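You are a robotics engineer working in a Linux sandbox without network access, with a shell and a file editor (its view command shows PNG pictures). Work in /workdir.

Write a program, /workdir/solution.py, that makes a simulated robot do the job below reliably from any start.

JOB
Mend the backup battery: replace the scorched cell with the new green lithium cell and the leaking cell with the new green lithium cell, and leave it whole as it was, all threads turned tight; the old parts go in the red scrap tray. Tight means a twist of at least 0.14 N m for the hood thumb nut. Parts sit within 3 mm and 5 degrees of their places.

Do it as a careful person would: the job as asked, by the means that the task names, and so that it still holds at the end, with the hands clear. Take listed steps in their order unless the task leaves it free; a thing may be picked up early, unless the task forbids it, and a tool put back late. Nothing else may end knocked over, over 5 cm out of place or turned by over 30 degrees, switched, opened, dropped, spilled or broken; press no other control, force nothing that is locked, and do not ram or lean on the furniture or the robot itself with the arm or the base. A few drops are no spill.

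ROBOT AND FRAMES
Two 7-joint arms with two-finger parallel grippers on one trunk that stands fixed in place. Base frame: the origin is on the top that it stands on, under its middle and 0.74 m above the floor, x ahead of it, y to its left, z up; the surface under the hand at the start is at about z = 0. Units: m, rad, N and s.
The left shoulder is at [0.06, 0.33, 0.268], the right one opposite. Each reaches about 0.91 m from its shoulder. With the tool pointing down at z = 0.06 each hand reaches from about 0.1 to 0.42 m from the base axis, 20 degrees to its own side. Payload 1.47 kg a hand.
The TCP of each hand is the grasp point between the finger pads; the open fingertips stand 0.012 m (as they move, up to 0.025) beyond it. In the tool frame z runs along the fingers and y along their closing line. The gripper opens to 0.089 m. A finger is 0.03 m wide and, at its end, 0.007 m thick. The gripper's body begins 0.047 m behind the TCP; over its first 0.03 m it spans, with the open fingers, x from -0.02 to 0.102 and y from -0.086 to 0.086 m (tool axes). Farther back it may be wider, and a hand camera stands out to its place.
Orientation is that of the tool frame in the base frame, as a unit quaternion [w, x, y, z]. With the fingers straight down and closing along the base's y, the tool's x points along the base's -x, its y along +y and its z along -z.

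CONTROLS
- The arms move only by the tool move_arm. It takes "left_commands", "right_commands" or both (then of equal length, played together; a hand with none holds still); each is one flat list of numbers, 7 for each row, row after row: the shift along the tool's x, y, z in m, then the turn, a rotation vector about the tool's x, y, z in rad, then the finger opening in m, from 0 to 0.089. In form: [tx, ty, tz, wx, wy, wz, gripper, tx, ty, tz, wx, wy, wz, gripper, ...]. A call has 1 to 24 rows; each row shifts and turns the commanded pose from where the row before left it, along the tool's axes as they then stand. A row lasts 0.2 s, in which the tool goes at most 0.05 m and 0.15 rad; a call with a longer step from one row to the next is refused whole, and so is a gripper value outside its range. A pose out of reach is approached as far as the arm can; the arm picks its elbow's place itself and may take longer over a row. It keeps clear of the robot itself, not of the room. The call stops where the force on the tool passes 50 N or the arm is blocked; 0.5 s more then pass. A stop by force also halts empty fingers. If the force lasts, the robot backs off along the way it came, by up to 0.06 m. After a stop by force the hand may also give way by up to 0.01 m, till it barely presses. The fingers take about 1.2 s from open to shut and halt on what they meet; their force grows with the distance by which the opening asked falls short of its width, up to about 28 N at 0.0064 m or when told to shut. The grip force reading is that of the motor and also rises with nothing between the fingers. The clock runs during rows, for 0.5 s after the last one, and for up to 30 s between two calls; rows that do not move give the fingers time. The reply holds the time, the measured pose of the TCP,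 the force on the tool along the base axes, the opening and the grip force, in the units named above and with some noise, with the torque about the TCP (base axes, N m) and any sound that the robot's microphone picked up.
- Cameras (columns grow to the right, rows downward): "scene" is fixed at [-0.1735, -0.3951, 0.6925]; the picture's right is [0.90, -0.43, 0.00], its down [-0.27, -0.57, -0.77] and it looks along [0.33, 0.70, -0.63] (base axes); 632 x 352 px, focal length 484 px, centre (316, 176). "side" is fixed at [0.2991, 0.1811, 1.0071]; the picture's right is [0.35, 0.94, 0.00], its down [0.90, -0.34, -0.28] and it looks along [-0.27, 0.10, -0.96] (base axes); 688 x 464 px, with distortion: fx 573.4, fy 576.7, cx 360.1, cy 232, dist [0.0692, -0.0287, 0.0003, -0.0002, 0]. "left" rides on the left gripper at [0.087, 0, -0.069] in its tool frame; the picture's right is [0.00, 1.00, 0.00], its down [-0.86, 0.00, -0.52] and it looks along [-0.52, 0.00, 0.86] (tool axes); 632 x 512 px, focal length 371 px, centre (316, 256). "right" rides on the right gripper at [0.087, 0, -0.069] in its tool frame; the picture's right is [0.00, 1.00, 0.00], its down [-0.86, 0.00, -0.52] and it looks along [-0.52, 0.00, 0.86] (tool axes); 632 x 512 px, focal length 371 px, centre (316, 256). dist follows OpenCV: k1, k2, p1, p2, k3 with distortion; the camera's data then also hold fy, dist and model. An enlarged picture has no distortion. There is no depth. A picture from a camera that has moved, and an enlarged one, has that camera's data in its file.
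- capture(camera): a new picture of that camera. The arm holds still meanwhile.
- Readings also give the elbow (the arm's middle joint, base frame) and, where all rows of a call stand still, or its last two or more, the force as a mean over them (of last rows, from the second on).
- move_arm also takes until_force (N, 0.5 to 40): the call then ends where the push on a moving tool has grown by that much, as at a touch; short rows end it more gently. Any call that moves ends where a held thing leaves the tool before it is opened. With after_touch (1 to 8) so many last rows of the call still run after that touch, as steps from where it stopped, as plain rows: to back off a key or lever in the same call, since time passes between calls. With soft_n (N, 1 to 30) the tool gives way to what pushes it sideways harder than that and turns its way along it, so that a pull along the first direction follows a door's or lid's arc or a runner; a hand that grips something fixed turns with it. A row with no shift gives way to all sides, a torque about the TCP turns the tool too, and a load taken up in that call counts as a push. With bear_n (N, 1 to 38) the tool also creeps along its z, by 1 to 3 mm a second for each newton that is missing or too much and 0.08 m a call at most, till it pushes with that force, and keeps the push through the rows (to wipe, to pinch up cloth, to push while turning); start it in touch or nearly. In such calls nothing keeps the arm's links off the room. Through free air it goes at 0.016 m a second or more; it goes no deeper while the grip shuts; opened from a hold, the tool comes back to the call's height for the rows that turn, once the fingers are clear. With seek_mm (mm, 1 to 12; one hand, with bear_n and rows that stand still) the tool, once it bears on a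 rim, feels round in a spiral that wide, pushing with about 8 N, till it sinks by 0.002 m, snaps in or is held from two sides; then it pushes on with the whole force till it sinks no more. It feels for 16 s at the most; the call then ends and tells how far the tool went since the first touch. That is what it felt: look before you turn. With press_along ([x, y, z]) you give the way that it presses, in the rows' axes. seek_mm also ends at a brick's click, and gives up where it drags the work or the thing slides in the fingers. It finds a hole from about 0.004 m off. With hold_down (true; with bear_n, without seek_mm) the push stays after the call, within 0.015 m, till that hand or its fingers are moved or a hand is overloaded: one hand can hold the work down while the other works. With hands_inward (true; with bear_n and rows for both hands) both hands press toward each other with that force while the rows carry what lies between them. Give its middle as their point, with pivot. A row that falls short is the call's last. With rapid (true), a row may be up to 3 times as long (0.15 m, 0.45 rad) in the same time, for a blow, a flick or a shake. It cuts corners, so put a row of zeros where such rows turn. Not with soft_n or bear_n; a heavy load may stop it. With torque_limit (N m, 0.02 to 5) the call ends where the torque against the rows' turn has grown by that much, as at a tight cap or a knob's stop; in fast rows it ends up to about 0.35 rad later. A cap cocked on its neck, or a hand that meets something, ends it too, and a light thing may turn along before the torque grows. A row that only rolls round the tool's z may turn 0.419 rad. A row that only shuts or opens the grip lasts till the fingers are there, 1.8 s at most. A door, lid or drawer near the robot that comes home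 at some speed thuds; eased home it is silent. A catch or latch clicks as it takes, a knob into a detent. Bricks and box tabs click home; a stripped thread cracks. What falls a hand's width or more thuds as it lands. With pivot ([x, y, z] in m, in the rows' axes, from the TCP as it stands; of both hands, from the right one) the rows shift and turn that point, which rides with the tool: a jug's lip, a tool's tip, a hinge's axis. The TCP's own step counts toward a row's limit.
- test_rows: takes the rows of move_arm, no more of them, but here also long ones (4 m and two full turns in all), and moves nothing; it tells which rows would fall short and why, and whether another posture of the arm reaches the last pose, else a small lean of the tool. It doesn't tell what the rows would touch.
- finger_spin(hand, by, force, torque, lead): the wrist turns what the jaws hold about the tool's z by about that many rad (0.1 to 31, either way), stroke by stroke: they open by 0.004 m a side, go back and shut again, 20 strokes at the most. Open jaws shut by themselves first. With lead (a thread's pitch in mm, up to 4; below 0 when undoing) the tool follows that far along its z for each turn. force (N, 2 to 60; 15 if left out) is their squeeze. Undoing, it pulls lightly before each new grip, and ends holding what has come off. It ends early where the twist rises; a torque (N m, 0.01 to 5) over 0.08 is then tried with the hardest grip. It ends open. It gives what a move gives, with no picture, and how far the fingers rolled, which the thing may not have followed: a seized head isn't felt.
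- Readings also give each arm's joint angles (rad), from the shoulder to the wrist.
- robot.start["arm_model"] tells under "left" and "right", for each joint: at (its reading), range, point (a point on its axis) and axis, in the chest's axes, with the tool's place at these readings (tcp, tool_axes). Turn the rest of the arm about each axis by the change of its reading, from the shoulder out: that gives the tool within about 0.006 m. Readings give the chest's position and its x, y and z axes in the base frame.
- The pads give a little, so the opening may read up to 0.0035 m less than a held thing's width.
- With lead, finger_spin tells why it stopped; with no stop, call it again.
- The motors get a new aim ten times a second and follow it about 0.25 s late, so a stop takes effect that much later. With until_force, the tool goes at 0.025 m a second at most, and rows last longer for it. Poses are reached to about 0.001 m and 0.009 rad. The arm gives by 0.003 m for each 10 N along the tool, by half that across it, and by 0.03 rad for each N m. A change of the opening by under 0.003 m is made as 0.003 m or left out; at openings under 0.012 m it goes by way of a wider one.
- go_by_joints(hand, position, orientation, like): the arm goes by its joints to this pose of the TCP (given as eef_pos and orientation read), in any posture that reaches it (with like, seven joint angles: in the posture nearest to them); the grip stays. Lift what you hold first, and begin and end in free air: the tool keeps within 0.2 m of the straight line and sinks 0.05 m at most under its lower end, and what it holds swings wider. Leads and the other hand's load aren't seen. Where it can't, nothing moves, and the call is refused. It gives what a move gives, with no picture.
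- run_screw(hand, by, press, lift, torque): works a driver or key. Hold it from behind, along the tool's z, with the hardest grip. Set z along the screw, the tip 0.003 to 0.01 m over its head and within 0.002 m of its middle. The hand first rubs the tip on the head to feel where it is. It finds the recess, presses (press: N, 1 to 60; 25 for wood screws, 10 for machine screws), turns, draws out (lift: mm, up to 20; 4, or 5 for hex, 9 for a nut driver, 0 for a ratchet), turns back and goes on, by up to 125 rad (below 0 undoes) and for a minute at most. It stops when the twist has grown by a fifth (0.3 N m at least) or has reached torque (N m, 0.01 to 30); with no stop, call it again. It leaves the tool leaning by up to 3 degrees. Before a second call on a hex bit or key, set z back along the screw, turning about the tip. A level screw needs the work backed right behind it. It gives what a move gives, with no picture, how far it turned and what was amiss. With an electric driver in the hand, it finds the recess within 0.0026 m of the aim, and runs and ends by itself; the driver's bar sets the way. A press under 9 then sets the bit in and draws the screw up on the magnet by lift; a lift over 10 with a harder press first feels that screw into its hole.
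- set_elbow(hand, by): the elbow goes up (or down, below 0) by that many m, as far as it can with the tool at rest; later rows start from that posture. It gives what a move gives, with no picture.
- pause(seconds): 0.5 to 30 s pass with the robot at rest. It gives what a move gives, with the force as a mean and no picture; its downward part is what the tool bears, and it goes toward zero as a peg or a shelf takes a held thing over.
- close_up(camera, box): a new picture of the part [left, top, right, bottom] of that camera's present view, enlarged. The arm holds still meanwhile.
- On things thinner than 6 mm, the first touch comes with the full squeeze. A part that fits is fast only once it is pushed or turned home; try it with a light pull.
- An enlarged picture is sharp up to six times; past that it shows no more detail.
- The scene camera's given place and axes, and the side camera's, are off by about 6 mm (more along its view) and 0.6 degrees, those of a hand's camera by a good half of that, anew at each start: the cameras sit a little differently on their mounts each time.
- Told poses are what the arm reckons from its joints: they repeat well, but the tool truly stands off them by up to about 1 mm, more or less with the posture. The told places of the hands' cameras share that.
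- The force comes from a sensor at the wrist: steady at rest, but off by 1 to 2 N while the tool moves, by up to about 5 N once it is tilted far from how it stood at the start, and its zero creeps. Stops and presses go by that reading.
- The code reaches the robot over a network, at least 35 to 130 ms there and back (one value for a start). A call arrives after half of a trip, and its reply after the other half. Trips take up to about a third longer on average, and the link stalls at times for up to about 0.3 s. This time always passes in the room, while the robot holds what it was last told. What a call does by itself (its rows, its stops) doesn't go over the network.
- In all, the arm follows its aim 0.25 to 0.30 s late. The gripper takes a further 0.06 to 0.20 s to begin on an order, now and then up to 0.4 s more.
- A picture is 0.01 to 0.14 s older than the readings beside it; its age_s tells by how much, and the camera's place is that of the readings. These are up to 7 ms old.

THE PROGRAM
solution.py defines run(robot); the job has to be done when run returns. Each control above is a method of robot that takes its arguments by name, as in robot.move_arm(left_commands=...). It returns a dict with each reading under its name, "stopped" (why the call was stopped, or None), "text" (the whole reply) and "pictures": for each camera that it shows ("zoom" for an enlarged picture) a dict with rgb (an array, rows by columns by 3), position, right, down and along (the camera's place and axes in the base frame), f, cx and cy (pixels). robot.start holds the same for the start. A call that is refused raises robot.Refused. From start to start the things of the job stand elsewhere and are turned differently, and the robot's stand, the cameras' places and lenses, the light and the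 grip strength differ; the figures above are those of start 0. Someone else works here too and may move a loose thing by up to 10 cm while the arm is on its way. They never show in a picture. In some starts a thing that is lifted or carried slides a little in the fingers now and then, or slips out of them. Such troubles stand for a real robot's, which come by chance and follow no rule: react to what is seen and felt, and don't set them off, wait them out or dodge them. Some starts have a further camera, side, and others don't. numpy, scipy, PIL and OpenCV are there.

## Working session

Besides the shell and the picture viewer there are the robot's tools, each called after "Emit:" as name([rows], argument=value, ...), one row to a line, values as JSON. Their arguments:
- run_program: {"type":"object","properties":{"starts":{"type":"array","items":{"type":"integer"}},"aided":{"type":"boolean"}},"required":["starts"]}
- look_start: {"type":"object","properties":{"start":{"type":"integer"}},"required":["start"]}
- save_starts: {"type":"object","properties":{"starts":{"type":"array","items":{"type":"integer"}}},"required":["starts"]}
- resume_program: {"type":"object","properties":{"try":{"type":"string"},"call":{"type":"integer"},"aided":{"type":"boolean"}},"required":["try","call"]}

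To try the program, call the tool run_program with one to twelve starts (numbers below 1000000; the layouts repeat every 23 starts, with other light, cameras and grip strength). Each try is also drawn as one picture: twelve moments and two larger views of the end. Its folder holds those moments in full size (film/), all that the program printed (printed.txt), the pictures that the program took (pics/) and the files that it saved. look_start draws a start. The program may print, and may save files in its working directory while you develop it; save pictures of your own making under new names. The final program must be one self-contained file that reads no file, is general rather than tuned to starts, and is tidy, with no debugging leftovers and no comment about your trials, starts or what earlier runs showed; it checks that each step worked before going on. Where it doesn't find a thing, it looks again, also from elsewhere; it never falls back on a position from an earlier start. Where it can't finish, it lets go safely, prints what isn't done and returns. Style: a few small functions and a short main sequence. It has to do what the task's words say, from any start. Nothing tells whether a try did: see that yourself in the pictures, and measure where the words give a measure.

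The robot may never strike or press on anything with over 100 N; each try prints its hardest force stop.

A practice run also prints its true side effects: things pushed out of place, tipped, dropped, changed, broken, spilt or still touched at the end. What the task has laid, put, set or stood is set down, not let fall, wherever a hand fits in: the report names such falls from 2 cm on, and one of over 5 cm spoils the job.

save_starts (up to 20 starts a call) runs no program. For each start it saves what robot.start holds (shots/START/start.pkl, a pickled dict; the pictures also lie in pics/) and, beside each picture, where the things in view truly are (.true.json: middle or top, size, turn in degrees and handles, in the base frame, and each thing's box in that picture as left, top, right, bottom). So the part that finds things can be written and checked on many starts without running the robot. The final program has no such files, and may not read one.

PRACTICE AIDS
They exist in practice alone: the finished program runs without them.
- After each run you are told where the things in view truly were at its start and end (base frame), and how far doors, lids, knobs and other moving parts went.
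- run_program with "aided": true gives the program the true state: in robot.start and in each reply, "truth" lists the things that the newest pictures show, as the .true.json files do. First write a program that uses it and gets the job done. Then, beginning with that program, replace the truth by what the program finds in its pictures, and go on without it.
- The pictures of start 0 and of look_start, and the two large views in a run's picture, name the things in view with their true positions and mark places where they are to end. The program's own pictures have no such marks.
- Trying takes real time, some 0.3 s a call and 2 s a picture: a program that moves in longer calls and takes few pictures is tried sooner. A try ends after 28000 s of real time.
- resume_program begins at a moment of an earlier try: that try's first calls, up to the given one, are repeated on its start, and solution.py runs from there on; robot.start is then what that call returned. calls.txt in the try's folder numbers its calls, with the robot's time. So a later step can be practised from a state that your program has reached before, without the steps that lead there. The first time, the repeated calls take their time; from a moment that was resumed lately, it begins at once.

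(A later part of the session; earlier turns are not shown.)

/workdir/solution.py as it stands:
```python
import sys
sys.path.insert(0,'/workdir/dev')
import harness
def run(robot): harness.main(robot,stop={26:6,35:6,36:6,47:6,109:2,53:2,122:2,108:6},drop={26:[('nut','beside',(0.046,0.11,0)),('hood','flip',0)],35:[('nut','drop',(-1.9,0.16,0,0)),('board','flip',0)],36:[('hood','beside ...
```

```bash
cd /workdir && cat src/d_work.py
```

```text
SURVEY = [(0.25, 0.52, -70), (0.30, 0.28, -90), (0.28, 0.05, -110), (0.30, -0.15, -180), (0.40, 0.02, -180),
          (0.45, 0.26, -180), (0.36, 0.50, -180), (0.29, 0.36, -260), (0.28, 0.12, -270), (0.26, -0.12, -270)]
PAD, SPARE, EYE = 0.014, 0.016, np.array([0.087, 0, -0.069])
# Grips of a lying cell or nut: the hand's yaw against its top end, the tilt, the distance from that end and an offset.
RAISING_GRIPS = {"cell": [(0, -0.96, 0.025, 0), (np.pi, 0.44, 0.025, 0), (0, -0.84, 0.015, 0), (np.pi, 0.44, 0.013, 0)],
                 "nut": [(0, -0.96, 0.0045, 0), (np.pi, 0.44, 0.0045, -0.008)]}


def lying_grasp(part, pose, yaw, tilt, along, offset, roll=0.0):
    tool = tool_pose(apply(pose, np.array([0, 0, -along])), np.arctan2(pose[1, 2], pose[0, 2]) + yaw, tilt)
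    return part.tool_at(pose, inv(tool @ shift(offset, 0, -PAD)) @ pose @ turn(z=roll))


def lying_grasps(part, pose):
    """Grasps from which a round part can be stood up; then those that only bring it to a better place."""
    def strain(tool):
        off_middle, too_near = radius(tool[:3, 3], part.middle(pose)[:2]), max(0, 0.22 - radius(wrist(tool)))
        return tool[2, 2] + 5 * (off_middle + too_near) + 0.03 * awkwardness(tool) + abs(tool[2, 1])

    alongs, offsets = (np.arange(0.002, 0.065, 0.0075), [0]) if part.cell else ([0.0045], (0, 0.006, -0.006, 0.012, -0.012))
    sides = itertools.product((0, np.pi), (0, 0.13, -0.13, 0.28, -0.28, 0.44, -0.5), alongs, offsets, (0, 0.18, -0.18))
    ends = itertools.product((np.pi / 2, -np.pi / 2), (0, 0.14, -0.14, 0.28, -0.28), [-part.centre[2]], (0, 0.01, -0.01))
    raising, sides, ends = ([lying_grasp(part, pose, *grip) for grip in grips] for grips in (RAISING_GRIPS[part.shape], sides, ends))
    return raising + sorted(sides, key=strain) + sorted(ends, key=strain)


def grasps(part, pose):
    """Tool poses that hold the part at that pose, the plainest first."""
    if part.round and abs(pose[2, 2]) < 0.97:
        return lying_grasps(part, pose)
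    top, edge = pose @ shift(z=part.hold), 0.02 if part.kind == "battery" else 0.006
    ways = [(0, 0), (0, 1), (0, -1), (0.26, 0), (0.52, 0), (0.52, 1), (-0.52, -1), (-0.26, 0), (0.13, 0), (-0.13, 0)]
    if part.kind == "nut":
        ways += [*itertools.product((0, 0.13, -0.13), (2, -2)), (0.26, 2), (-0.26, -2), (0.52, 2)]
    if pose[2, 2] < 0:
        ways, top = [(-0.96, 0), (0.44, -1.3)] * part.round + ways, pose @ shift(z=max(part.low[2], -0.012)) @ turn(x=np.pi)
    groups = [spins(top, 24 if part.round and not (part.cell and part.mounted) else 2)]
    if part.kind == "board" and pose[2, 2] > 0:
        groups.append(spins(top @ shift(z=0.002) @ turn(z=np.pi / 2), 2))
    elif part.entry and not part.round:
        groups += [spins(top @ shift(along), 2) for along in (0.035, -0.035, 0.07, -0.07)]
    return [part.tool_at(pose, inv(tool) @ pose) for frames in groups for tilt, off in ways
            for tool in sorted((frame @ tool_pose((0, 0, 0), 0, tilt) @ shift(off * edge, 0, -PAD) for frame in frames), key=awkwardness)]


class Worker:
    """The left arm with its camera, at work on the bench."""

    def __init__(self, robot):
        self.robot, self.arm, self.right, self.bench = robot, Arm(robot, "left"), Arm(robot, "right"), Bench()
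        self.held = self.grip = self.wood = self.free_force = None
        self.margin, self.beyond_reach = 0.004, []

    def load(self):
        return apply(self.grip, self.held.body) if self.held else np.zeros((0, 3))

    def hand(self):
        """Points on the hand, with the room that it needs to let go."""
        return hand_points(self.held.span(self.grip) + SPARE if self.held else self.arm.opening)

    def lack(self, poses):
        """How much higher the hand and its load have to be to pass at each of these poses; tall things are passed closely."""
        wide, close = (self.bench.overlap(np.vstack([self.hand(), self.load()]), poses, margin, self.held) for margin in (0.024, 0.008))
        return np.maximum(0, np.where(wide < Room.TALL, wide, close) + 0.012)

    def has_room(self, poses, part, margin):
        """Whether the hand fits at each of these poses, where the fingers may be round that part."""
        return (awkwardness(poses) < MOST_ROLL) & (self.bench.overlap(self.hand(), poses, margin, part) <= 0)

    def path(self, goal, part=None):
        """A low and clear way to the goal, or None."""
        failed = any(abs(goal - pose).max() < 0.02 for pose in self.beyond_reach)
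        if failed or not self.has_room(goal[None], part or self.held, self.margin)[0]:
            return None
        level = route(self.arm.aim, goal, max(self.arm.aim[2, 3], goal[2, 3]))[:-1]
        poses = [shift(z=lift) @ pose for lift, pose in zip(maximum_filter1d(self.lack(level), 3), level)] + [goal]
        return poses if max(pose[2, 3] for pose in poses) < 0.45 and self.arm.reaches(poses) else None

    def check_hold(self):
        if self.arm.read("gripper_width") < 0.006:
            raise Trouble(f"the {self.held.kind} has left the fingers")

    def follow(self, poses, **options):
        stop = self.arm.move(poses, **options)
        if self.held:
            self.bench.update(self.held, self.arm.pose() @ self.grip)
            self.check_hold()
        if stop == "out of reach":
            self.beyond_reach.append(poses[-1])
        if stop:
            raise Trouble(f"the arm stopped: {stop.split(';')[0]}")
        if len(poses) > 1:
            self.arm.straighten()

    def rise(self, height):
        self.follow([shift(z=height) @ self.arm.aim], pace=0.01, until_force=12)

    def approach(self, goal, part=None):
        poses = self.path(goal, part)
        if poses is None:
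            raise Trouble("there is no clear way down")
        self.follow(poses[:-1])

    def descend(self, goal, part=None):
        self.approach(goal, part)
        if radius(goal[:3, 3]) < 0.195 and goal[2, 3] < 0.1 and goal[2, 2] < -0.99:
            self.arm.swing_aside()
        self.follow([goal], pace=0.01, until_force=4)
        self.free_force = self.arm.felt()
        note("   arrived", to_step(inv(goal) @ self.arm.pose()) * 1000)

    def picture(self, *hidden):
        hidden = [apply(self.arm.pose(), points) for points in [*finger_boxes(self.arm.read("gripper_width")), *hidden] if len(points)]
        return self.robot.capture(camera="left")["pictures"]["left"], hidden

    def view(self, *hidden):
        picture, hidden = self.picture(*hidden)
        return View(picture, self.wood, hidden)

    def views_from(self, spots, count):
        views = []
        for spot in spots:
            poses = self.path(spot) if len(views) < count else None
            if poses:
                self.follow(poses)
                views.append(self.view(self.load()))
        return views

    def hidden(self, part, spot):
        """The share of a part that the fingers and their load would hide from the camera there."""
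        rays = [points - EYE for points in (apply(inv(spot) @ part.pose, self.bench.marks(part)[:, :3]),
                                            np.vstack([*finger_boxes(self.arm.read("gripper_width")), self.load()]))]
        sights, blocked = (ray / norm(ray, axis=1, keepdims=True) for ray in rays)
        return np.mean((sights @ blocked.T).max(1) > np.cos(0.035))

    def locate(self, part, goal):
        """Looks at a part from two low places beside the goal and refines its pose."""
        asides = (0.09, 0.13, 0.06) if self.held and not self.held.round else (0.05, 0.1, 0.01)
        level = [goal @ shift(y=side * aside) for aside in asides for side in (1, -1)]
        if part.fallen():
            level = sorted(spins(tool_pose(part.middle(part.pose) + (0, 0, 0.02), 0), 5), key=awkwardness)[:4] + level
        spots = [(shift(z=lift + more) @ spot, lift + more + 0.045 * (i // 2)) for more in (0, 0.06)
                 for i, (spot, lift) in enumerate(zip(level, np.maximum(0.04, self.lack(level))))]
        spots.sort(key=lambda spot: spot[1] + 0.25 * self.hidden(part, spot[0]))
        views = self.views_from([spot for spot, _ in spots], 2 + (len(level) > 6))
        self.bench.check(part, views)
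        return views

    def survey(self):
        """Looks over the whole bench; the first time it also calibrates the camera."""
        self.arm.fingers(WIDE)
        self.arm.unfold()
        pictures = []
        for x, y, yaw in SURVEY + rng.uniform(-1, 1, (len(SURVEY), 3)) * (0.015, 0.015, 10):
            poses = route(self.arm.aim, tool_pose((x, y, HIGH), np.radians(yaw)), max(HIGH, self.arm.aim[2, 3]))
            if self.arm.reaches(poses):
                self.follow(poses)
                pictures.append(self.picture())
        self.wood = wood_colour([picture for picture, _ in pictures])
        views = [View(picture, self.wood, hidden) for picture, hidden in pictures]
        if not View.calibrated:
            self.bench.take_stock(views, [self.bench.battery])
            nuts = sorted((nut.pose[:3, 3] for nut in self.bench.nuts), key=radius, reverse=True)
            views += self.views_from([tool_pose((*nut[:2], z), bearing(nut) - roll * np.pi / 2) for nut in nuts
                                      for z, roll in ((0.22, 3), (0.22, 2), (0.22, 1), (0.14, 1), (0.14, 2), (0.14, 3))], 6)
            calibrate(views, nuts)
            self.bench.check(self.bench.battery, views[-3:])
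        self.bench.take_stock(views, self.bench.parts)

    def choose(self, part, wanted=lambda tool: True):
        """The first grasp of a part that is in reach, with the fingers set for it, narrowly if need be; or None."""
        if part.pose is None:
            raise Trouble(f"the {part.kind} is not to be seen")
        for (spare, self.margin), tool in itertools.product(((SPARE, 0.004), (SPARE / 2, 0.0)), grasps(part, part.pose)):
            self.arm.opening = part.span(inv(tool) @ part.pose) + spare
            if wanted(tool) and self.path(tool, part):
                self.arm.fingers(self.arm.opening)
                return tool
        return None

    def shut_on(self, part):
        if not -0.004 < self.arm.fingers(0.0) - part.span(inv(self.arm.aim) @ part.pose) < 0.002:
            part.lost = True
            raise Trouble(f"the fingers missed the {part.kind}")

    def take(self, part):
        """Shuts the fingers, which centres the part between them, and lifts it clear."""
        self.shut_on(part)
        self.held, self.grip = part, inv(self.arm.pose()) @ part.pose
        if abs(self.grip[1, 2]) < 0.7:
            askew, step = np.arctan2(-self.grip[1, 0], self.grip[1, 1]), np.pi if part.round else np.pi / 2
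            self.grip = self.grip @ turn(z=askew - step * round(askew / step))
        self.grip[1, 3] -= part.middle(self.grip)[1]
        if part.mounted:
            self.draw_out()
        else:
            self.rise(0.012)

    def draw_out(self):
        """Lifts the held part off the battery, unless it proves to be fast there."""
        part, low = self.held, self.arm.aim
        part.mounted = False
        self.rise(0.012 + part.entry)
        if (self.free_force - self.arm.felt())[2] > 2.5:
            self.follow([low], pace=0.002)
            self.held, part.mounted = None, True
            raise Trouble(f"the {part.kind} is fast on the battery")

    def reach(self, part, tool):
        """Brings the open fingers round a part and looks whether it is still there."""
        self.descend(tool, part)
        view, sight = self.view(), np.linspace(apply(tool, EYE), part.pose[:3, 3], 30)
        quality = fit(self.bench.marks(part), [view], part.pose, part.spread(part.pose, 0.002, 0.001, 0.02))[1]
        note("   between", quality)
        if quality < 0.3 and (part.mounted or self.bench.overlap(sight, [np.eye(4)], 0.004, part)[0] <= 0):
            raise Trouble(f"the {part.kind} is not between the fingers")
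        return view

    def pick(self, part, wanted=lambda tool: True):
        def grasp():
            tool = self.choose(part, wanted)
            if tool is None:
                raise OutOfReach(f"the {part.kind} is out of reach")
            return tool

        views = self.locate(part, grasp())
        views.append(self.reach(part, grasp()))
        if part.fallen() and part.kind == "nut":
            axis = part.pose[:3, 2]
            self.bench.check(part, views)
            if axis @ part.pose[:3, 2] < 0:
                self.rise(0.04)
                self.reach(part, grasp())
        self.take(part)

    def check_grip(self):
        """Looks whether the held part has slid along or down in the fingers, and allows for it."""
        tool, views, marks = self.arm.pose(), [self.view()], self.bench.marks(self.held)
        axes = abs(self.grip[:3, :3]).T
        fits = [fit(marks, views, tool @ self.grip, np.r_[axes @ (along, 0.0008, down), axes @ (0, 0.01, 0.005)], 1500)
                for along, down in ((0.0015, 0.0015), (0.01 + self.held.high[0] / 2, 0.0015), (0.0015, 0.02))]
        pose, quality = max(fits, key=lambda found: found[1])
        note("   grip", self.held.kind, fits[0][1], quality, tool[:3, :3].T @ (pose - tool @ self.grip)[:3, 3] * 1000)
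        slid = quality > max(fits[0][1] + 0.05, 0.3)
        if slid:
            self.grip = inv(tool) @ pose
            note("   SLID")
        return slid

    def lower(self, z, force):
        """Goes straight down towards that height until a touch; returns how far above it the hand is."""
        stop = self.arm.move([shift(z=z - 0.01 - self.arm.aim[2, 3]) @ self.arm.aim], pace=0.002, until_force=force)
        self.check_hold()
        note("   lower", bool(stop), (self.arm.pose()[2, 3] - z) * 1000)
        return self.arm.pose()[2, 3] - z

    def let_go(self):
        part, self.held = self.held, None
        self.arm.fingers(part.span(self.grip) + SPARE)
        self.rise(0.04)

    def put(self, goal, seated=False):
        """Lowers the held part to the goal, feeling its way into a seat, lets go and looks at it."""
        part, tool = self.held, self.held.tool_at(goal, self.grip)
        self.descend(shift(z=0.006 + (part.entry if seated else 0.006)) @ tool)
        short = self.lower(tool[2, 3], 4)
        for feel in (False, True, False, True):
            if seated and short > 0.0045:
                if feel:
                    self.arm.send([np.zeros(6)] * 3, 1.0, bear_n=5, seek_mm=3, press_along=(-self.arm.aim[2, :3]).tolist())
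                short = self.lower(tool[2, 3], 6)
        if short > (0.0045 if seated else 0.02 if part.lost else 0.009):
            if seated:
                self.draw_out()
            raise Trouble(f"the {part.kind} does not go down")
        landed = goal.copy()
        landed[:2, 3] = (self.arm.pose() @ self.grip)[:2, 3]
        self.bench.update(part, landed)
        part.mounted = seated
        self.let_go()
        if seated:
            self.locate(part, tool)
        else:
            self.bench.check(part, [self.view()])

    def options(self, goals, grips, margin):
        """Goals for the held part that are in reach with each of these grips; of the later ones few are tried."""
        goals = np.reshape(goals, (-1, 4, 4))
        for grip in grips:
            goals = goals[self.has_room(self.held.tool_at(goals, grip), self.held, margin)]
        picks = {int(len(goals) ** power) - 1 for power in np.linspace(0, 1, 40)}
        return (goal for i, goal in enumerate(goals)
                if i in picks and all(self.path(self.held.tool_at(goal, grip)) for grip in grips))

    def reachable(self, *choices, margin=0.004):
        """The first goal in reach, if need be from higher up. A choice holds goals, and grips that are to follow."""
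        for _ in range(2):
            for goals, *later in choices:
                for goal in self.options(goals, [self.grip, *later], margin):
                    return goal
            self.arm.unfold()
        raise Trouble(f"there is no place for the {self.held.kind}")

    def park(self, wanted=lambda goal: True):
        """Sets the held part down on a free spot: upright, or else so that it can be turned further next."""
        part = self.held
        self.check_grip()
        choices = [[list(filter(wanted, self.bench.free_poses(part, part.upright, self.grip)))]]
        for rest in [part.lying] * part.round + [part.flipped] * (not part.cell):
            for rest, way in itertools.product(spins(rest, 2), RAISING_GRIPS.get(part.shape, [])[:2] or [None]):
                later = inv(lying_grasp(part, rest, *way)) @ rest if way else self.grip
                goals = self.bench.free_poses(part, rest, self.grip)
                choices.append([[goal for goal in goals if radius(wrist(goal @ inv(later))) > 0.26], later])
        goal = self.reachable(*choices, margin=0.012)
        self.approach(part.tool_at(goal, self.grip))
        self.check_grip()
        self.put(goal)
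```

```bash
cd /workdir && cat src/e_job.py; cat dev/stub.sh dev/harness.py dev/header.txt dev/brief.sh dev/trouble.sh
```

```text
def stroke(worker, nut):
    """The widest clear stroke round a nut, as the tool's pose at its start and the angle to turn."""
    point, step = nut.pose[:3, 3] + (0, 0, nut.hold + PAD), np.pi / 12
    poses = {k: tool_pose(point, bearing(point) - k * step) for k in range(3, 22)}
    clear = {k for k, pose in poses.items() if worker.bench.overlap(worker.hand(), [pose], 0.008, nut)[0] <= 0}
    spans = [range(low, low + count + 1) for count in (12, 10, 8, 6, 4)
             for low in sorted(clear, key=lambda low: abs(low + count / 2 - 12))]
    for span in filter(clear.issuperset, spans):
        way = worker.path(poses[span[0]], nut)
        if way and worker.arm.reaches(way + [poses[k] for k in span[2::2]]):
            return poses[span[0]], (len(span) - 1) * step
    raise Trouble("there is no room to turn the nut")


def reach_nut(worker, nut):
    """Brings the open fingers round a nut, at the start of a stroke; returns that pose and the stroke's angle."""
    worker.arm.fingers(nut.width + SPARE)
    worker.locate(nut, stroke(worker, nut)[0])
    start, angle = stroke(worker, nut)
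    worker.reach(nut, start)
    return start, angle


def wind_to(worker, nut, start, angle):
    """Opens the fingers and rolls them to that angle of the stroke, at the nut's present height."""
    arm = worker.arm
    arm.fingers(nut.width + 0.01)
    roll(worker, wrist_roll(start) + angle - wrist_roll(arm.aim))
    goal = start @ turn(z=angle)
    goal[2, 3] = nut.pose[2, 3] + nut.hold + PAD
    worker.follow([goal])


def roll(worker, angle, **limit):
    """Rolls the wrist; tells whether the torque limit ended it."""
    count = int(abs(angle) / 0.4) + 1
    stop = worker.arm.send([np.r_[np.zeros(5), angle / count]] * count, **limit)
    if stop and "torque grew" not in stop:
        raise Trouble(f"the wrist stopped: {stop}")
    return bool(stop)


def advance(nut, angle):
    """Follows the nut along its thread."""
    rise = np.clip(nut.seat[2, 3] - angle * PITCH / (2 * np.pi), NUT_TOP, NUT_TOP + THREAD) - nut.seat[2, 3]
    nut.seat, nut.pose = shift(z=rise) @ nut.seat, shift(z=rise) @ nut.pose


def unscrew(worker, nut):
    start, angle = reach_nut(worker, nut)
    turns = (NUT_TOP + THREAD - nut.seat[2, 3]) / PITCH + 1.2
    for _ in range(int(turns * 2 * np.pi / angle) + 1):
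        wind_to(worker, nut, start, angle)
        worker.shut_on(nut)
        roll(worker, -angle)
        advance(nut, -angle)
    wind_to(worker, nut, start, angle / 2)
    worker.take(nut)


def pull_tight(worker, nut, start, angle, wanted):
    """Turns the nut on in small steps; tells whether two in a row met the wanted twist."""
    wind_to(worker, nut, start, 0)
    empty, twists = worker.arm.felt()[5], [0, 0]
    worker.shut_on(nut)
    while min(twists[-2:]) < wanted and 0.075 * (len(twists) - 2) < min(angle, 1.5):
        roll(worker, 0.075)
        twists.append(worker.arm.read("ft_torque")[2] - empty)
    note("   twists", np.array(twists[2:]))
    return min(twists[-2:]) >= wanted


def tighten(worker, nut):
    start, angle = reach_nut(worker, nut)
    wanted, tight = 0.22, False
    for _ in range(int(10 * 2 * np.pi / angle)):
        wind_to(worker, nut, start, 0)
        worker.shut_on(nut)
        seated = roll(worker, angle, torque_limit=0.12)
        advance(nut, wrist_roll(worker.arm.aim) - wrist_roll(start))
        if seated:
            tight, wanted = pull_tight(worker, nut, start, angle, wanted), max(0.18, wanted - 0.01)
        if tight:
            break
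    worker.arm.fingers(nut.width + SPARE)
    worker.rise(0.04)
    if not tight:
        raise Trouble("the nut does not get tight")
    nut.seat[2, 3] = NUT_TOP
    worker.locate(nut, start)
    if not worker.bench.seated(nut):
        raise Trouble("the nut is not down")


def turn_over(worker):
    """Lets the right hand roll the held hood or board right side up, and takes it back by its top."""
    part, right = worker.held, worker.right
    goal = max(spins(shift(0.3, 0.27, 0.33) @ turn(z=np.pi / 2) @ part.flipped, 2), key=lambda goal: (goal @ inv(worker.grip))[1, 0])
    worker.approach(goal @ inv(worker.grip))
    worker.follow([goal @ inv(worker.grip)])
    worker.check_grip()
    part.pose = worker.arm.pose() @ worker.grip
    end, rest = tool_pose(apply(part.pose, np.array([0, 0, -0.008])) - (0, part.high[0], 0), -np.pi / 2, -np.pi / 2), right.aim
    before = end @ shift(z=-0.06)
    try:
        if right.move([before, end], until_force=10) or right.fingers(0.0) < 0.03:
            raise Trouble(f"the right hand missed the {part.kind}")
        worker.let_go()
        right.move([end @ turn(z=3.14 * np.sign(right.read("joint angles")[6]))])
        part.pose = right.pose() @ inv(end) @ part.pose
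        worker.follow([max(grasps(part, part.pose)[:2], key=lambda tool: tool[1, 0])], until_force=5)
        worker.shut_on(part)
    finally:
        right.fingers(WIDE)
        right.move([right.aim @ shift(z=-0.06), before @ turn(z=to_step(inv(end) @ right.aim)[5] / 2), before, rest])
    worker.take(part)


def ways_out(worker, part):
    """Level steps over free bench that bring a part to where the hand has room for it, the roomiest first."""
    body, heights, tools = apply(part.pose, part.body), worker.bench.heights(part, 0.004), np.array(grasps(part, part.pose)[::5])
    steps = np.vstack([circle(length, count=16 if part.round else 4)[:, :3] for length in (0.025, 0.05, 0.08)])
    steps = apply(turn(z=yaw_of(part.pose)), steps)
    swept = body + np.linspace(0 * steps, steps, 6)[:, :, None]
    blocked = (heights[worker.bench.room.cells(swept)] > body[:, 2].min() + 0.004).sum(2)
    steps = steps[blocked.max(0) == blocked[0]]
    worker.arm.opening = part.width + SPARE
    room = np.array([worker.has_room(shift(*step) @ tools, part, 0.004).mean() * rng.uniform(0.8, 1) for step in steps])
    return [steps[i] for i in np.argsort(-room) if room[i] > 0 and body[:, 2].max() < 0.045]


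def fingertip_ways(part, step):
    """Tool poses along a push from behind the part, or along a roll under the fingertips; and which of the two it is."""
    middle, ahead = part.middle(part.pose), step / norm(step)
    behind = ahead * (((apply(part.pose, part.body) - middle) @ ahead).min() - 0.02)
    lines = [(np.linspace(behind, behind + step + 0.012 * ahead, 5), False)]
    if part.round and abs(part.pose[2, 2]) < 0.3 and abs(part.pose[:3, 2] @ ahead) < 0.4:
        lines.append((np.linspace(0, 0.04 * ahead, 5) + (0, 0, 0.008 + part.width / 2), True))
    yaws = np.arctan2(step[1], step[0]) + np.arange(8) * np.pi / 4
    for (line, rolls), tilt, yaw in itertools.product(lines, (0, 0.28, -0.28, 0.5, -0.5), yaws):
        yield np.array([tool_pose(middle + place, yaw, tilt) @ shift(z=-finger_reach(0)) for place in line]), rolls


def nudge(worker, part):
    """Gets a low part out of a tight spot with the shut fingertips."""
    arm, steps = worker.arm, ways_out(worker, part)
    worker.rise(0.03)
    arm.fingers(0.0)
    for way, rolls in (found for step in steps for found in fingertip_ways(part, step)):
        path = worker.has_room(way, part, 0.002).all() and worker.path(way[0], part)
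        if path and arm.reaches(path + [shift(z=-0.012 * rolls) @ way[0], way[-1]]):
            worker.descend(way[0], part)
            press = {"bear_n": 4, "press_along": (-arm.aim[2, :3]).tolist()} if rolls else {"until_force": 3}
            arm.send([np.zeros(6)] * 6 * rolls, 1.0, **press)
            arm.move([way[-1] @ inv(way[0]) @ arm.aim], 0.004, 1.0, **press)
            worker.rise(0.04)
            part.lose()
            return worker.survey()
    raise OutOfReach(f"the {part.kind} is out of reach")


def set_aside(worker, part):
    try:
        worker.pick(part)
    except OutOfReach:
        return nudge(worker, part)
    if not part.round and worker.grip[2, 2] > 0:
        turn_over(worker)
    worker.park()


def stand_ready(worker, part):
    """Sees to it that a loose part stands upright where the hand can take it from straight above."""
    def plain(tool):
        return worker.margin > 0 and tool[2, 2] < -0.999 and part.pose[2, 2] > 0.999 and radius(tool[:3, 3], part.pose[:2, 3]) < 0.008

    for _ in range(10):
        if part.mounted or worker.choose(part, plain) is not None:
            return
        set_aside(worker, part)
    raise OutOfReach(f"the {part.kind} cannot be stood up")


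def stand_up_spares(worker):
    """Prepares the new cells while the bench is still empty, as far as they are in reach."""
    for cell in sorted(worker.bench.spares, key=lambda cell: worker.choose(cell) is None) * 2:
        with contextlib.suppress(OutOfReach):
            stand_ready(worker, cell)


def next_spare(worker):
    for cell in sorted(worker.bench.spares, key=lambda cell: cell.pose is None or cell.pose[2, 2] < 0.7):
        if cell.seat is None and worker.choose(cell) is not None:
            return cell
    raise Trouble("no new cell is within reach")


def take_off(worker, part):
    if part.kind == "nut" and part.mounted:
        make_room(worker)
        unscrew(worker, part)
        worker.park()
    else:
        set_aside(worker, part)
    stand_ready(worker, part)


def mount(worker, part):
    battery = worker.bench.battery
    if part.mounted:
        worker.locate(part, grasps(part, part.pose)[0])
        if part.kind == "nut" or worker.bench.seated(part):
            return
    stand_ready(worker, part)
    worker.pick(part, lambda tool: part.pose[2, 2] > 0.999
                and (part.round or worker.path(battery.pose @ part.seat @ inv(part.pose) @ tool, battery)))
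    seats = spins(part.seat, {"nut": 12, "new cell": 2}.get(part.kind, 1))
    goal = worker.reachable([sorted((battery.pose @ seat for seat in seats), key=lambda goal: awkwardness(goal @ inv(worker.grip)))])
    seat = inv(battery.pose) @ goal
    worker.locate(battery, goal @ inv(worker.grip))
    if worker.check_grip() and part.round:
        raise Trouble(f"the {part.kind} has slid in the fingers")
    worker.put(battery.pose @ seat, seated=True)
    if not worker.bench.seated(part):
        raise Trouble(f"the {part.kind} is not in its seat")


def scrap(worker, cell):
    bench, tray = worker.bench, worker.bench.tray

    def scrapped():
        return cell.pose is not None and tray.covers(cell.middle(cell.pose) * (1, 1, 0.3))

    def place():
        heights = bench.heights(cell, 0.016)
        spots = apply(tray.pose, np.array([(0, 0.025, 0), (0, -0.025, 0), (0.02, 0, 0), (-0.02, 0, 0)]))
        goals = [goal for spot in sorted(spots, key=radius) if heights[bench.room.cells(spot)] < 0.01
                 for goal in spins(shift(*spot[:2], 0.004) @ cell.upright, 12)]
        return worker.reachable([sorted(goals, key=lambda goal: awkwardness(goal @ inv(worker.grip)) // 0.6)])

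    if tray.pose is None:
        raise Trouble("the tray is not to be seen")
    if not scrapped():
        stand_ready(worker, cell)
        worker.pick(cell)
        worker.locate(tray, place() @ inv(worker.grip))
        worker.check_grip()
        worker.put(place())
        bench.check(cell, worker.locate(tray, worker.arm.aim))
    if not scrapped():
        raise Trouble("the old cell is not in the tray")


def find_bad_cells(worker):
    """The scorched and the leaking cell: their rings are black and rust-coloured instead of white."""
    battery, cells = worker.bench.battery, worker.bench.cells
    worker.arm.fingers(WIDE)
    frames = sorted(spins(battery.pose, 2), key=awkwardness)
    views = worker.views_from([frame @ tool_pose((0.02, y, z), 0) for z in (0.18, 0.24) for frame in frames for y in (0.03, -0.03)], 2)
    worker.bench.check(battery, views)
    rings = [np.vstack([view.sample(apply(cell.pose, circle(0.0054)[:, :3])) for view in views]) for cell in cells]
    if max(np.isnan(ring).mean() for ring in rings) > 0.6:
        raise Trouble("not all cells are in view")
    red, yellow, light = np.nanmedian(rings, 1).T
    note("rings", red + yellow, light, np.isnan(rings).mean((1, 2)))
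    rusty = red + yellow > 0.7
    order = [i for i in np.argsort(light) if not rusty[i]]
    if len(order) != 3 or light[order[1]] - light[order[0]] < 0.5:
        raise Trouble("the bad cells cannot be told from the good ones")
    return cells[order[0]], cells[rusty.argmax()]


def cramped(pose, margin):
    nuts = apply(pose, np.array([(-STUD, 0, 0), (STUD, 0, 0)]))
    return radius(nuts).min() < 0.17 + margin or radius(nuts, MAST).min() < 0.125 + margin


def make_room(worker):
    """Moves the whole battery out a little if it stands too near the robot for the hand to turn the nuts."""
    bench, battery = worker.bench, worker.bench.battery
    if all(nut.mounted for nut in bench.nuts) and cramped(battery.pose, 0):
        worker.pick(battery)
        if bench.home is None:
            bench.home = battery.pose @ shift(z=-battery.pose[2, 3])
        worker.park(lambda goal: not cramped(goal, 0.015) and goal[:3, 0] @ bench.home[:3, 0] > 0.85)


def put_back(worker):
    battery, home = worker.bench.battery, worker.bench.home
    if home is not None and norm(battery.pose[:2, 3] - home[:2, 3]) > 0.015:
        worker.pick(battery, lambda tool: worker.path(home @ inv(battery.pose) @ tool, battery))
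        worker.approach(home @ inv(worker.grip))
        worker.check_grip()
        worker.put(home)


def free_hand(worker):
    """Sets down what the hand still holds, and lifts the open fingers clear."""
    if worker.held and worker.arm.fingers(0.0) > 0.006:
        worker.bench.room.stamp(apply(worker.arm.pose(), worker.load()) * (1, 1, 0.5), worker.bench.room.heights)
        worker.rise(0.035)
        worker.park()
    else:
        if worker.held:
            worker.held.lose()
        worker.held = None
        worker.arm.fingers(min(WIDE, worker.arm.read("gripper_width") + SPARE))
        worker.rise(0.04)


def attempt(worker, step, *things):
    """Does a step; after a mishap it takes stock and tries again."""
    what = " ".join([step.__name__.replace("_", " "), *(thing.kind for thing in things if isinstance(thing, Part))])
    for count in range(8):
        note("=====", what, count, tag=what)
        try:
            if count:
                free_hand(worker)
                worker.survey()
            return step(worker, *things)
        except Exception as trouble:
            print(f"{what}: {trouble}")
            note("TROUBLE", trouble, "" if isinstance(trouble, Trouble) else __import__("traceback").format_exc())
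    raise Trouble(what)


def clear_right_arm(worker):
    arm = worker.right
    arm.move([shift(z=0.36 - arm.aim[2, 3]) @ arm.aim, tool_pose((0.36, -0.2, 0.36), -0.6), tool_pose((0.32, -0.42, 0.36), -1.57)])


def mend(worker):
    bench = worker.bench
    clear_right_arm(worker)
    attempt(worker, Worker.survey)
    attempt(worker, stand_up_spares)
    for part in (*bench.nuts, bench.hood, bench.board):
        attempt(worker, take_off, part)
    for old in attempt(worker, find_bad_cells):
        attempt(worker, scrap, old)
        new = attempt(worker, next_spare)
        new.seat, old.seat = old.seat, None
        attempt(worker, mount, new)
    for part in (bench.board, bench.hood):
        attempt(worker, mount, part)
    for nut in bench.nuts:
        attempt(worker, mount, nut)
        attempt(worker, tighten, nut)
    attempt(worker, put_back)


def run(robot):
    worker = Worker(robot)
    try:
        mend(worker)
        print("The battery is mended.")
    except Trouble as trouble:
        print(f"Not done: '{trouble}' and the steps after it.")
        with contextlib.suppress(Trouble, robot.Refused):
            free_hand(worker)
        if worker.held:
            worker.arm.move([shift(z=-0.3) @ worker.arm.aim], pace=0.005, until_force=4)
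            worker.arm.fingers(worker.held.span(worker.grip) + SPARE)
    worker.arm.move([shift(z=HIGH - worker.arm.aim[2, 3]) @ worker.arm.aim])
#!/bin/bash
# usage: stub.sh ["extra python keyword args"]
cat > /workdir/solution.py <<F
import sys
sys.path.insert(0,'/workdir/dev')
import harness
def run(robot): harness.main(robot,$1)
F
import time, pickle, numpy as np, builtins, os, glob, traceback, sys, shutil
_log=open('log.txt','w')
def log(*a): builtins.print(*a,file=_log,flush=True)
def fmt(x):
    if isinstance(x,(float,np.floating)): return '%.3f'%x
    if isinstance(x,np.ndarray): return '['+' '.join(('%.4f' if np.max(np.abs(x))<0.7 else '%.2f')%v for v in x.ravel())+']'
    return str(x)
STATE={'tag':'','worker':None,'proxy':None}
def note(*a,tag=None):
    if tag: STATE['tag']=tag; a=(*a,'@%d'%STATE['proxy'].n)
    log(*[fmt(x) for x in a])
class Done(BaseException): pass
class Proxy:
    def __init__(s,robot,n=0):
        s.r=robot; s.start=robot.start; s.Refused=robot.Refused; s.n=n; s.t0=time.time(); s.last=robot.start; s.tests=0; s.why=''
        os.makedirs('data',exist_ok=True)
    def __getattr__(s,name):
        f=getattr(s.r,name)
        def g(**k):
            s.n+=1
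            try: r=f(**k)
            except s.Refused as e:
                log('#%d'%s.n,name,'REFUSED',e); raise
            if name=='test_rows':
                if 'every row' not in r['text']: s.tests+=1; s.why=r['text'][:160].replace('\n',' ')
                return r
            if s.tests: log('   (%d tests failed; last: %s)'%(s.tests,s.why)); s.tests=0
            if name in('capture','close_up'):
                import cv2
                w=STATE['worker']; pic=dict(list(r['pictures'].values())[0]); pic['png']=cv2.imencode('.png',pic.pop('rgb'))[1]
                st=dict(wood=w.wood,mount=STATE['View'].mount,held=w.held and w.bench.parts.index(w.held),grip=w.grip,parts=[(p.kind,p.pose,p.mounted,p.seat) for p in w.bench.parts]) if w else {}
                pickle.dump(dict(pic=pic,truth=r.get('truth'),tag=STATE['tag'],state=st,reply={a:b for a,b in s.last.items() if a not in('pictures','truth','text','arm_model')}),open('data/%04d.pkl'%s.n,'wb'))
                log('#%d'%s.n,name)
            else:
                h='right' if ('right_commands' in k or k.get('hand')=='right') else 'left'
                s.last=r
                known=('time_s','left_','right_','chest','stopped')
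                extra=[l[:150] for l in r['text'].split('\n') if l and not l.startswith(known) and 'joints allow' not in l and 'head pan' not in l and name!='set_elbow']
                kk={a:b for a,b in k.items() if 'commands' not in a and a not in('like','orientation','hand','press_along')}
                n=len(k.get(h+'_commands',[]))//7
                log('#%d'%s.n,'%.0f/%.0f'%(r['time_s'],time.time()-s.t0),name[:4],h[0],n,kk or '','p',r[h+'_eef_pos'],'F',r[h+'_contact_force'],'Tz',r[h+'_ft_torque'][2],'w',r[h+'_gripper_width'],'J',[round(j,1) for j in r[h+'_joint angles']],('STOP '+r['stopped'][:70]) if r['stopped'] else '',*extra)
            return r
        return g
def main(robot,patch=None,resume=None,stop=999,drop=None):
    """resume=(run dir name, call number): skips the attempts before that call."""
    src='\n'.join(open(f).read() for f in sorted(glob.glob('/workdir/src/*.py')))
    open('source.py','w').write(src); STATE['stop']=stop.get(which(robot),999) if isinstance(stop,dict) else stop; STATE['drop']=drop
    G={'note':note,'__name__':'job'}; exec(compile(src,'source.py','exec'),G)
    init=G['Worker'].__init__
    def grab(self,r): init(self,r); STATE['worker']=self
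    G['Worker'].__init__=grab; STATE['View']=G['View']
    p=Proxy(robot,resume[1] if resume else 0); STATE['proxy']=p
    att=G['attempt']; count=[0]
    if resume: G['clear_right_arm']=lambda w:None
    def attempt(worker,step,*things):
        b=worker.bench; i=count[0]; count[0]+=1
        if resume:
            f='/workdir/runs/%s/data/after_%02d.pk'%(resume[0],i)
            if os.path.exists(f) and pickle.load(open(f,'rb'))['n']<=resume[1]:
                shutil.copy(f,'data/'); return restore(G,worker,f)
        if i>=STATE.get('stop',999): raise Done()
        res=att(worker,step,*things); import resource; log('rss',resource.getrusage(resource.RUSAGE_SELF).ru_maxrss//1024,'cpu %.0f'%time.process_time())
        pickle.dump(dict(n=p.n,res=[b.parts.index(q) for q in res] if isinstance(res,(list,tuple)) else (res and b.parts.index(res)),home=b.home,parts=[dict(vars(q)) for q in b.parts],heights=b.room and b.room.heights,wood=worker.wood,mount=G['View'].mount,aim=worker.arm.aim,opening=worker.arm.opening),open('data/after_%02d.pk'%i,'wb'))
        return res
    G['attempt']=attempt
    if patch: patch(G)
    if drop: inject(G,list(drop.get(which(robot),[])) if isinstance(drop,dict) else list(drop))
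    try: G['run'](p)
    except Done: log('DONE')
    except Exception:
        log(traceback.format_exc()); raise
def restore(G,worker,file):
    s=pickle.load(open(file,'rb')); b=worker.bench
    for q,d in zip(b.parts,s['parts']): q.pose,q.mounted,q.seat=d['pose'],d['mounted'],d['seat']
    b.home=s.get('home'); b.room=G['Room']([]); b.room.heights=s['heights']; b.open=G['grow'](np.uint8(s['heights']==0),3)>0; worker.wood=s['wood']; G['View'].mount=s['mount']; G['View'].calibrated=True; worker.arm.opening=s['opening']
    return [b.parts[i] for i in s['res']] if isinstance(s['res'],list) else (s['res'] and b.parts[s['res']])

def inject(G,plan):
    """plan: (kind, mode, value): at the next park of that kind, drop it with a tilt, or lay it upside down."""
    park=G['Worker'].park; shift,turn=G['shift'],G['turn']
    def hooked(w,*a):
        if plan and w.held.kind==plan[0][0]:
            kind,mode,val=plan.pop(0); part=w.held; note('INJECT',kind,mode,val)
            if mode=='flip':
                f=part.flipped; part.flipped=part.upright
                try: G['turn_over'](w)
                finally: part.flipped=f
                park(w); part.lose(); raise G['Trouble']('injected flip')
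            if mode=='beside':
                B=w.bench.battery.pose; d,h,tilt=val; up=shift(z=0.02)@w.arm.aim; off=min((B[:3,1]*d,-B[:3,1]*d),key=lambda o:G['radius'](B[:3,3]+o))
                if d<0: off=-off
                g=shift(*off)@up; g[2,3]=max(g[2,3],0.15); g2=g.copy(); g2[2,3]=h
                w.follow([up,g,g2@turn(y=tilt)]); w.arm.fingers(part.width+0.012); w.arm.felt(); w.arm.move([g]); w.arm.fingers(0.0); w.check_hold()
            goal=w.reachable([w.bench.free_poses(part,part.upright,w.grip)],margin=0.012)@G['inv'](w.grip)
            tilt,height,dx,dy=val
            w.approach(goal); w.follow([shift(dx,dy,height+0.08)@goal,shift(dx,dy,height)@goal@turn(y=tilt)])
            w.arm.fingers(0.06); w.arm.felt(); w.arm.fingers(0.0); w.check_hold()
        return park(w,*a)
    G['Worker'].park=hooked

def which(robot):
    import re
    m=re.search(r'start(\d+)',os.getcwd()); log('cwd',os.getcwd())
    return int(m.group(1)) if m else -1
"""Mends the backup battery with the left arm and its camera.

The bench is mapped and the parts are found by fitting their outlines and colours to the pictures.
The nuts, the hood and the board come off, the two bad cells go to the tray, the new ones go in,
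and all is put together again. Each step checks its result; after a mishap the bench is looked over anew.
"""
#!/bin/bash
grep -v -E '^#[0-9]+ ([0-9/]+ (move|set_)|capture)' "$1/log.txt" | cut -c1-${2:-150}
#!/bin/bash
# context of each trouble: RUN [lines before] [how many] [width]
grep -v -E '^#[0-9]+ (capture|[0-9/]+ set_)' /workdir/runs/$1/log.txt | sed 's/ J \[[^]]*\]//; s/stopped in row/row/; s/(left hand): //' | grep -m ${3:-99} -B ${2:-3} TROUBLE | cut -c1-${4:-170}
```

```bash
cd /workdir && dev/stub.sh "stop={26:6,35:6,36:6,109:2,49:6,110:6},drop={26:[('nut','beside',(0.046,0.11,0))],35:[('nut','drop',(-1.9,0.16,0,0))],36:[('hood','beside',(0.066,0.11,0))],49:[('hood','flip',0)],110:[('board','flip',0)]}" && cat solution.py
```

```text
import sys
sys.path.insert(0,'/workdir/dev')
import harness
def run(robot): harness.main(robot,stop={26:6,35:6,36:6,109:2,49:6,110:6},drop={26:[('nut','beside',(0.046,0.11,0))],35:[('nut','drop',(-1.9,0.16,0,0))],36:[('hood','beside',(0.066,0.11,0))],49:[('hood','flip',0)],110:[('board','flip',0)]})
```

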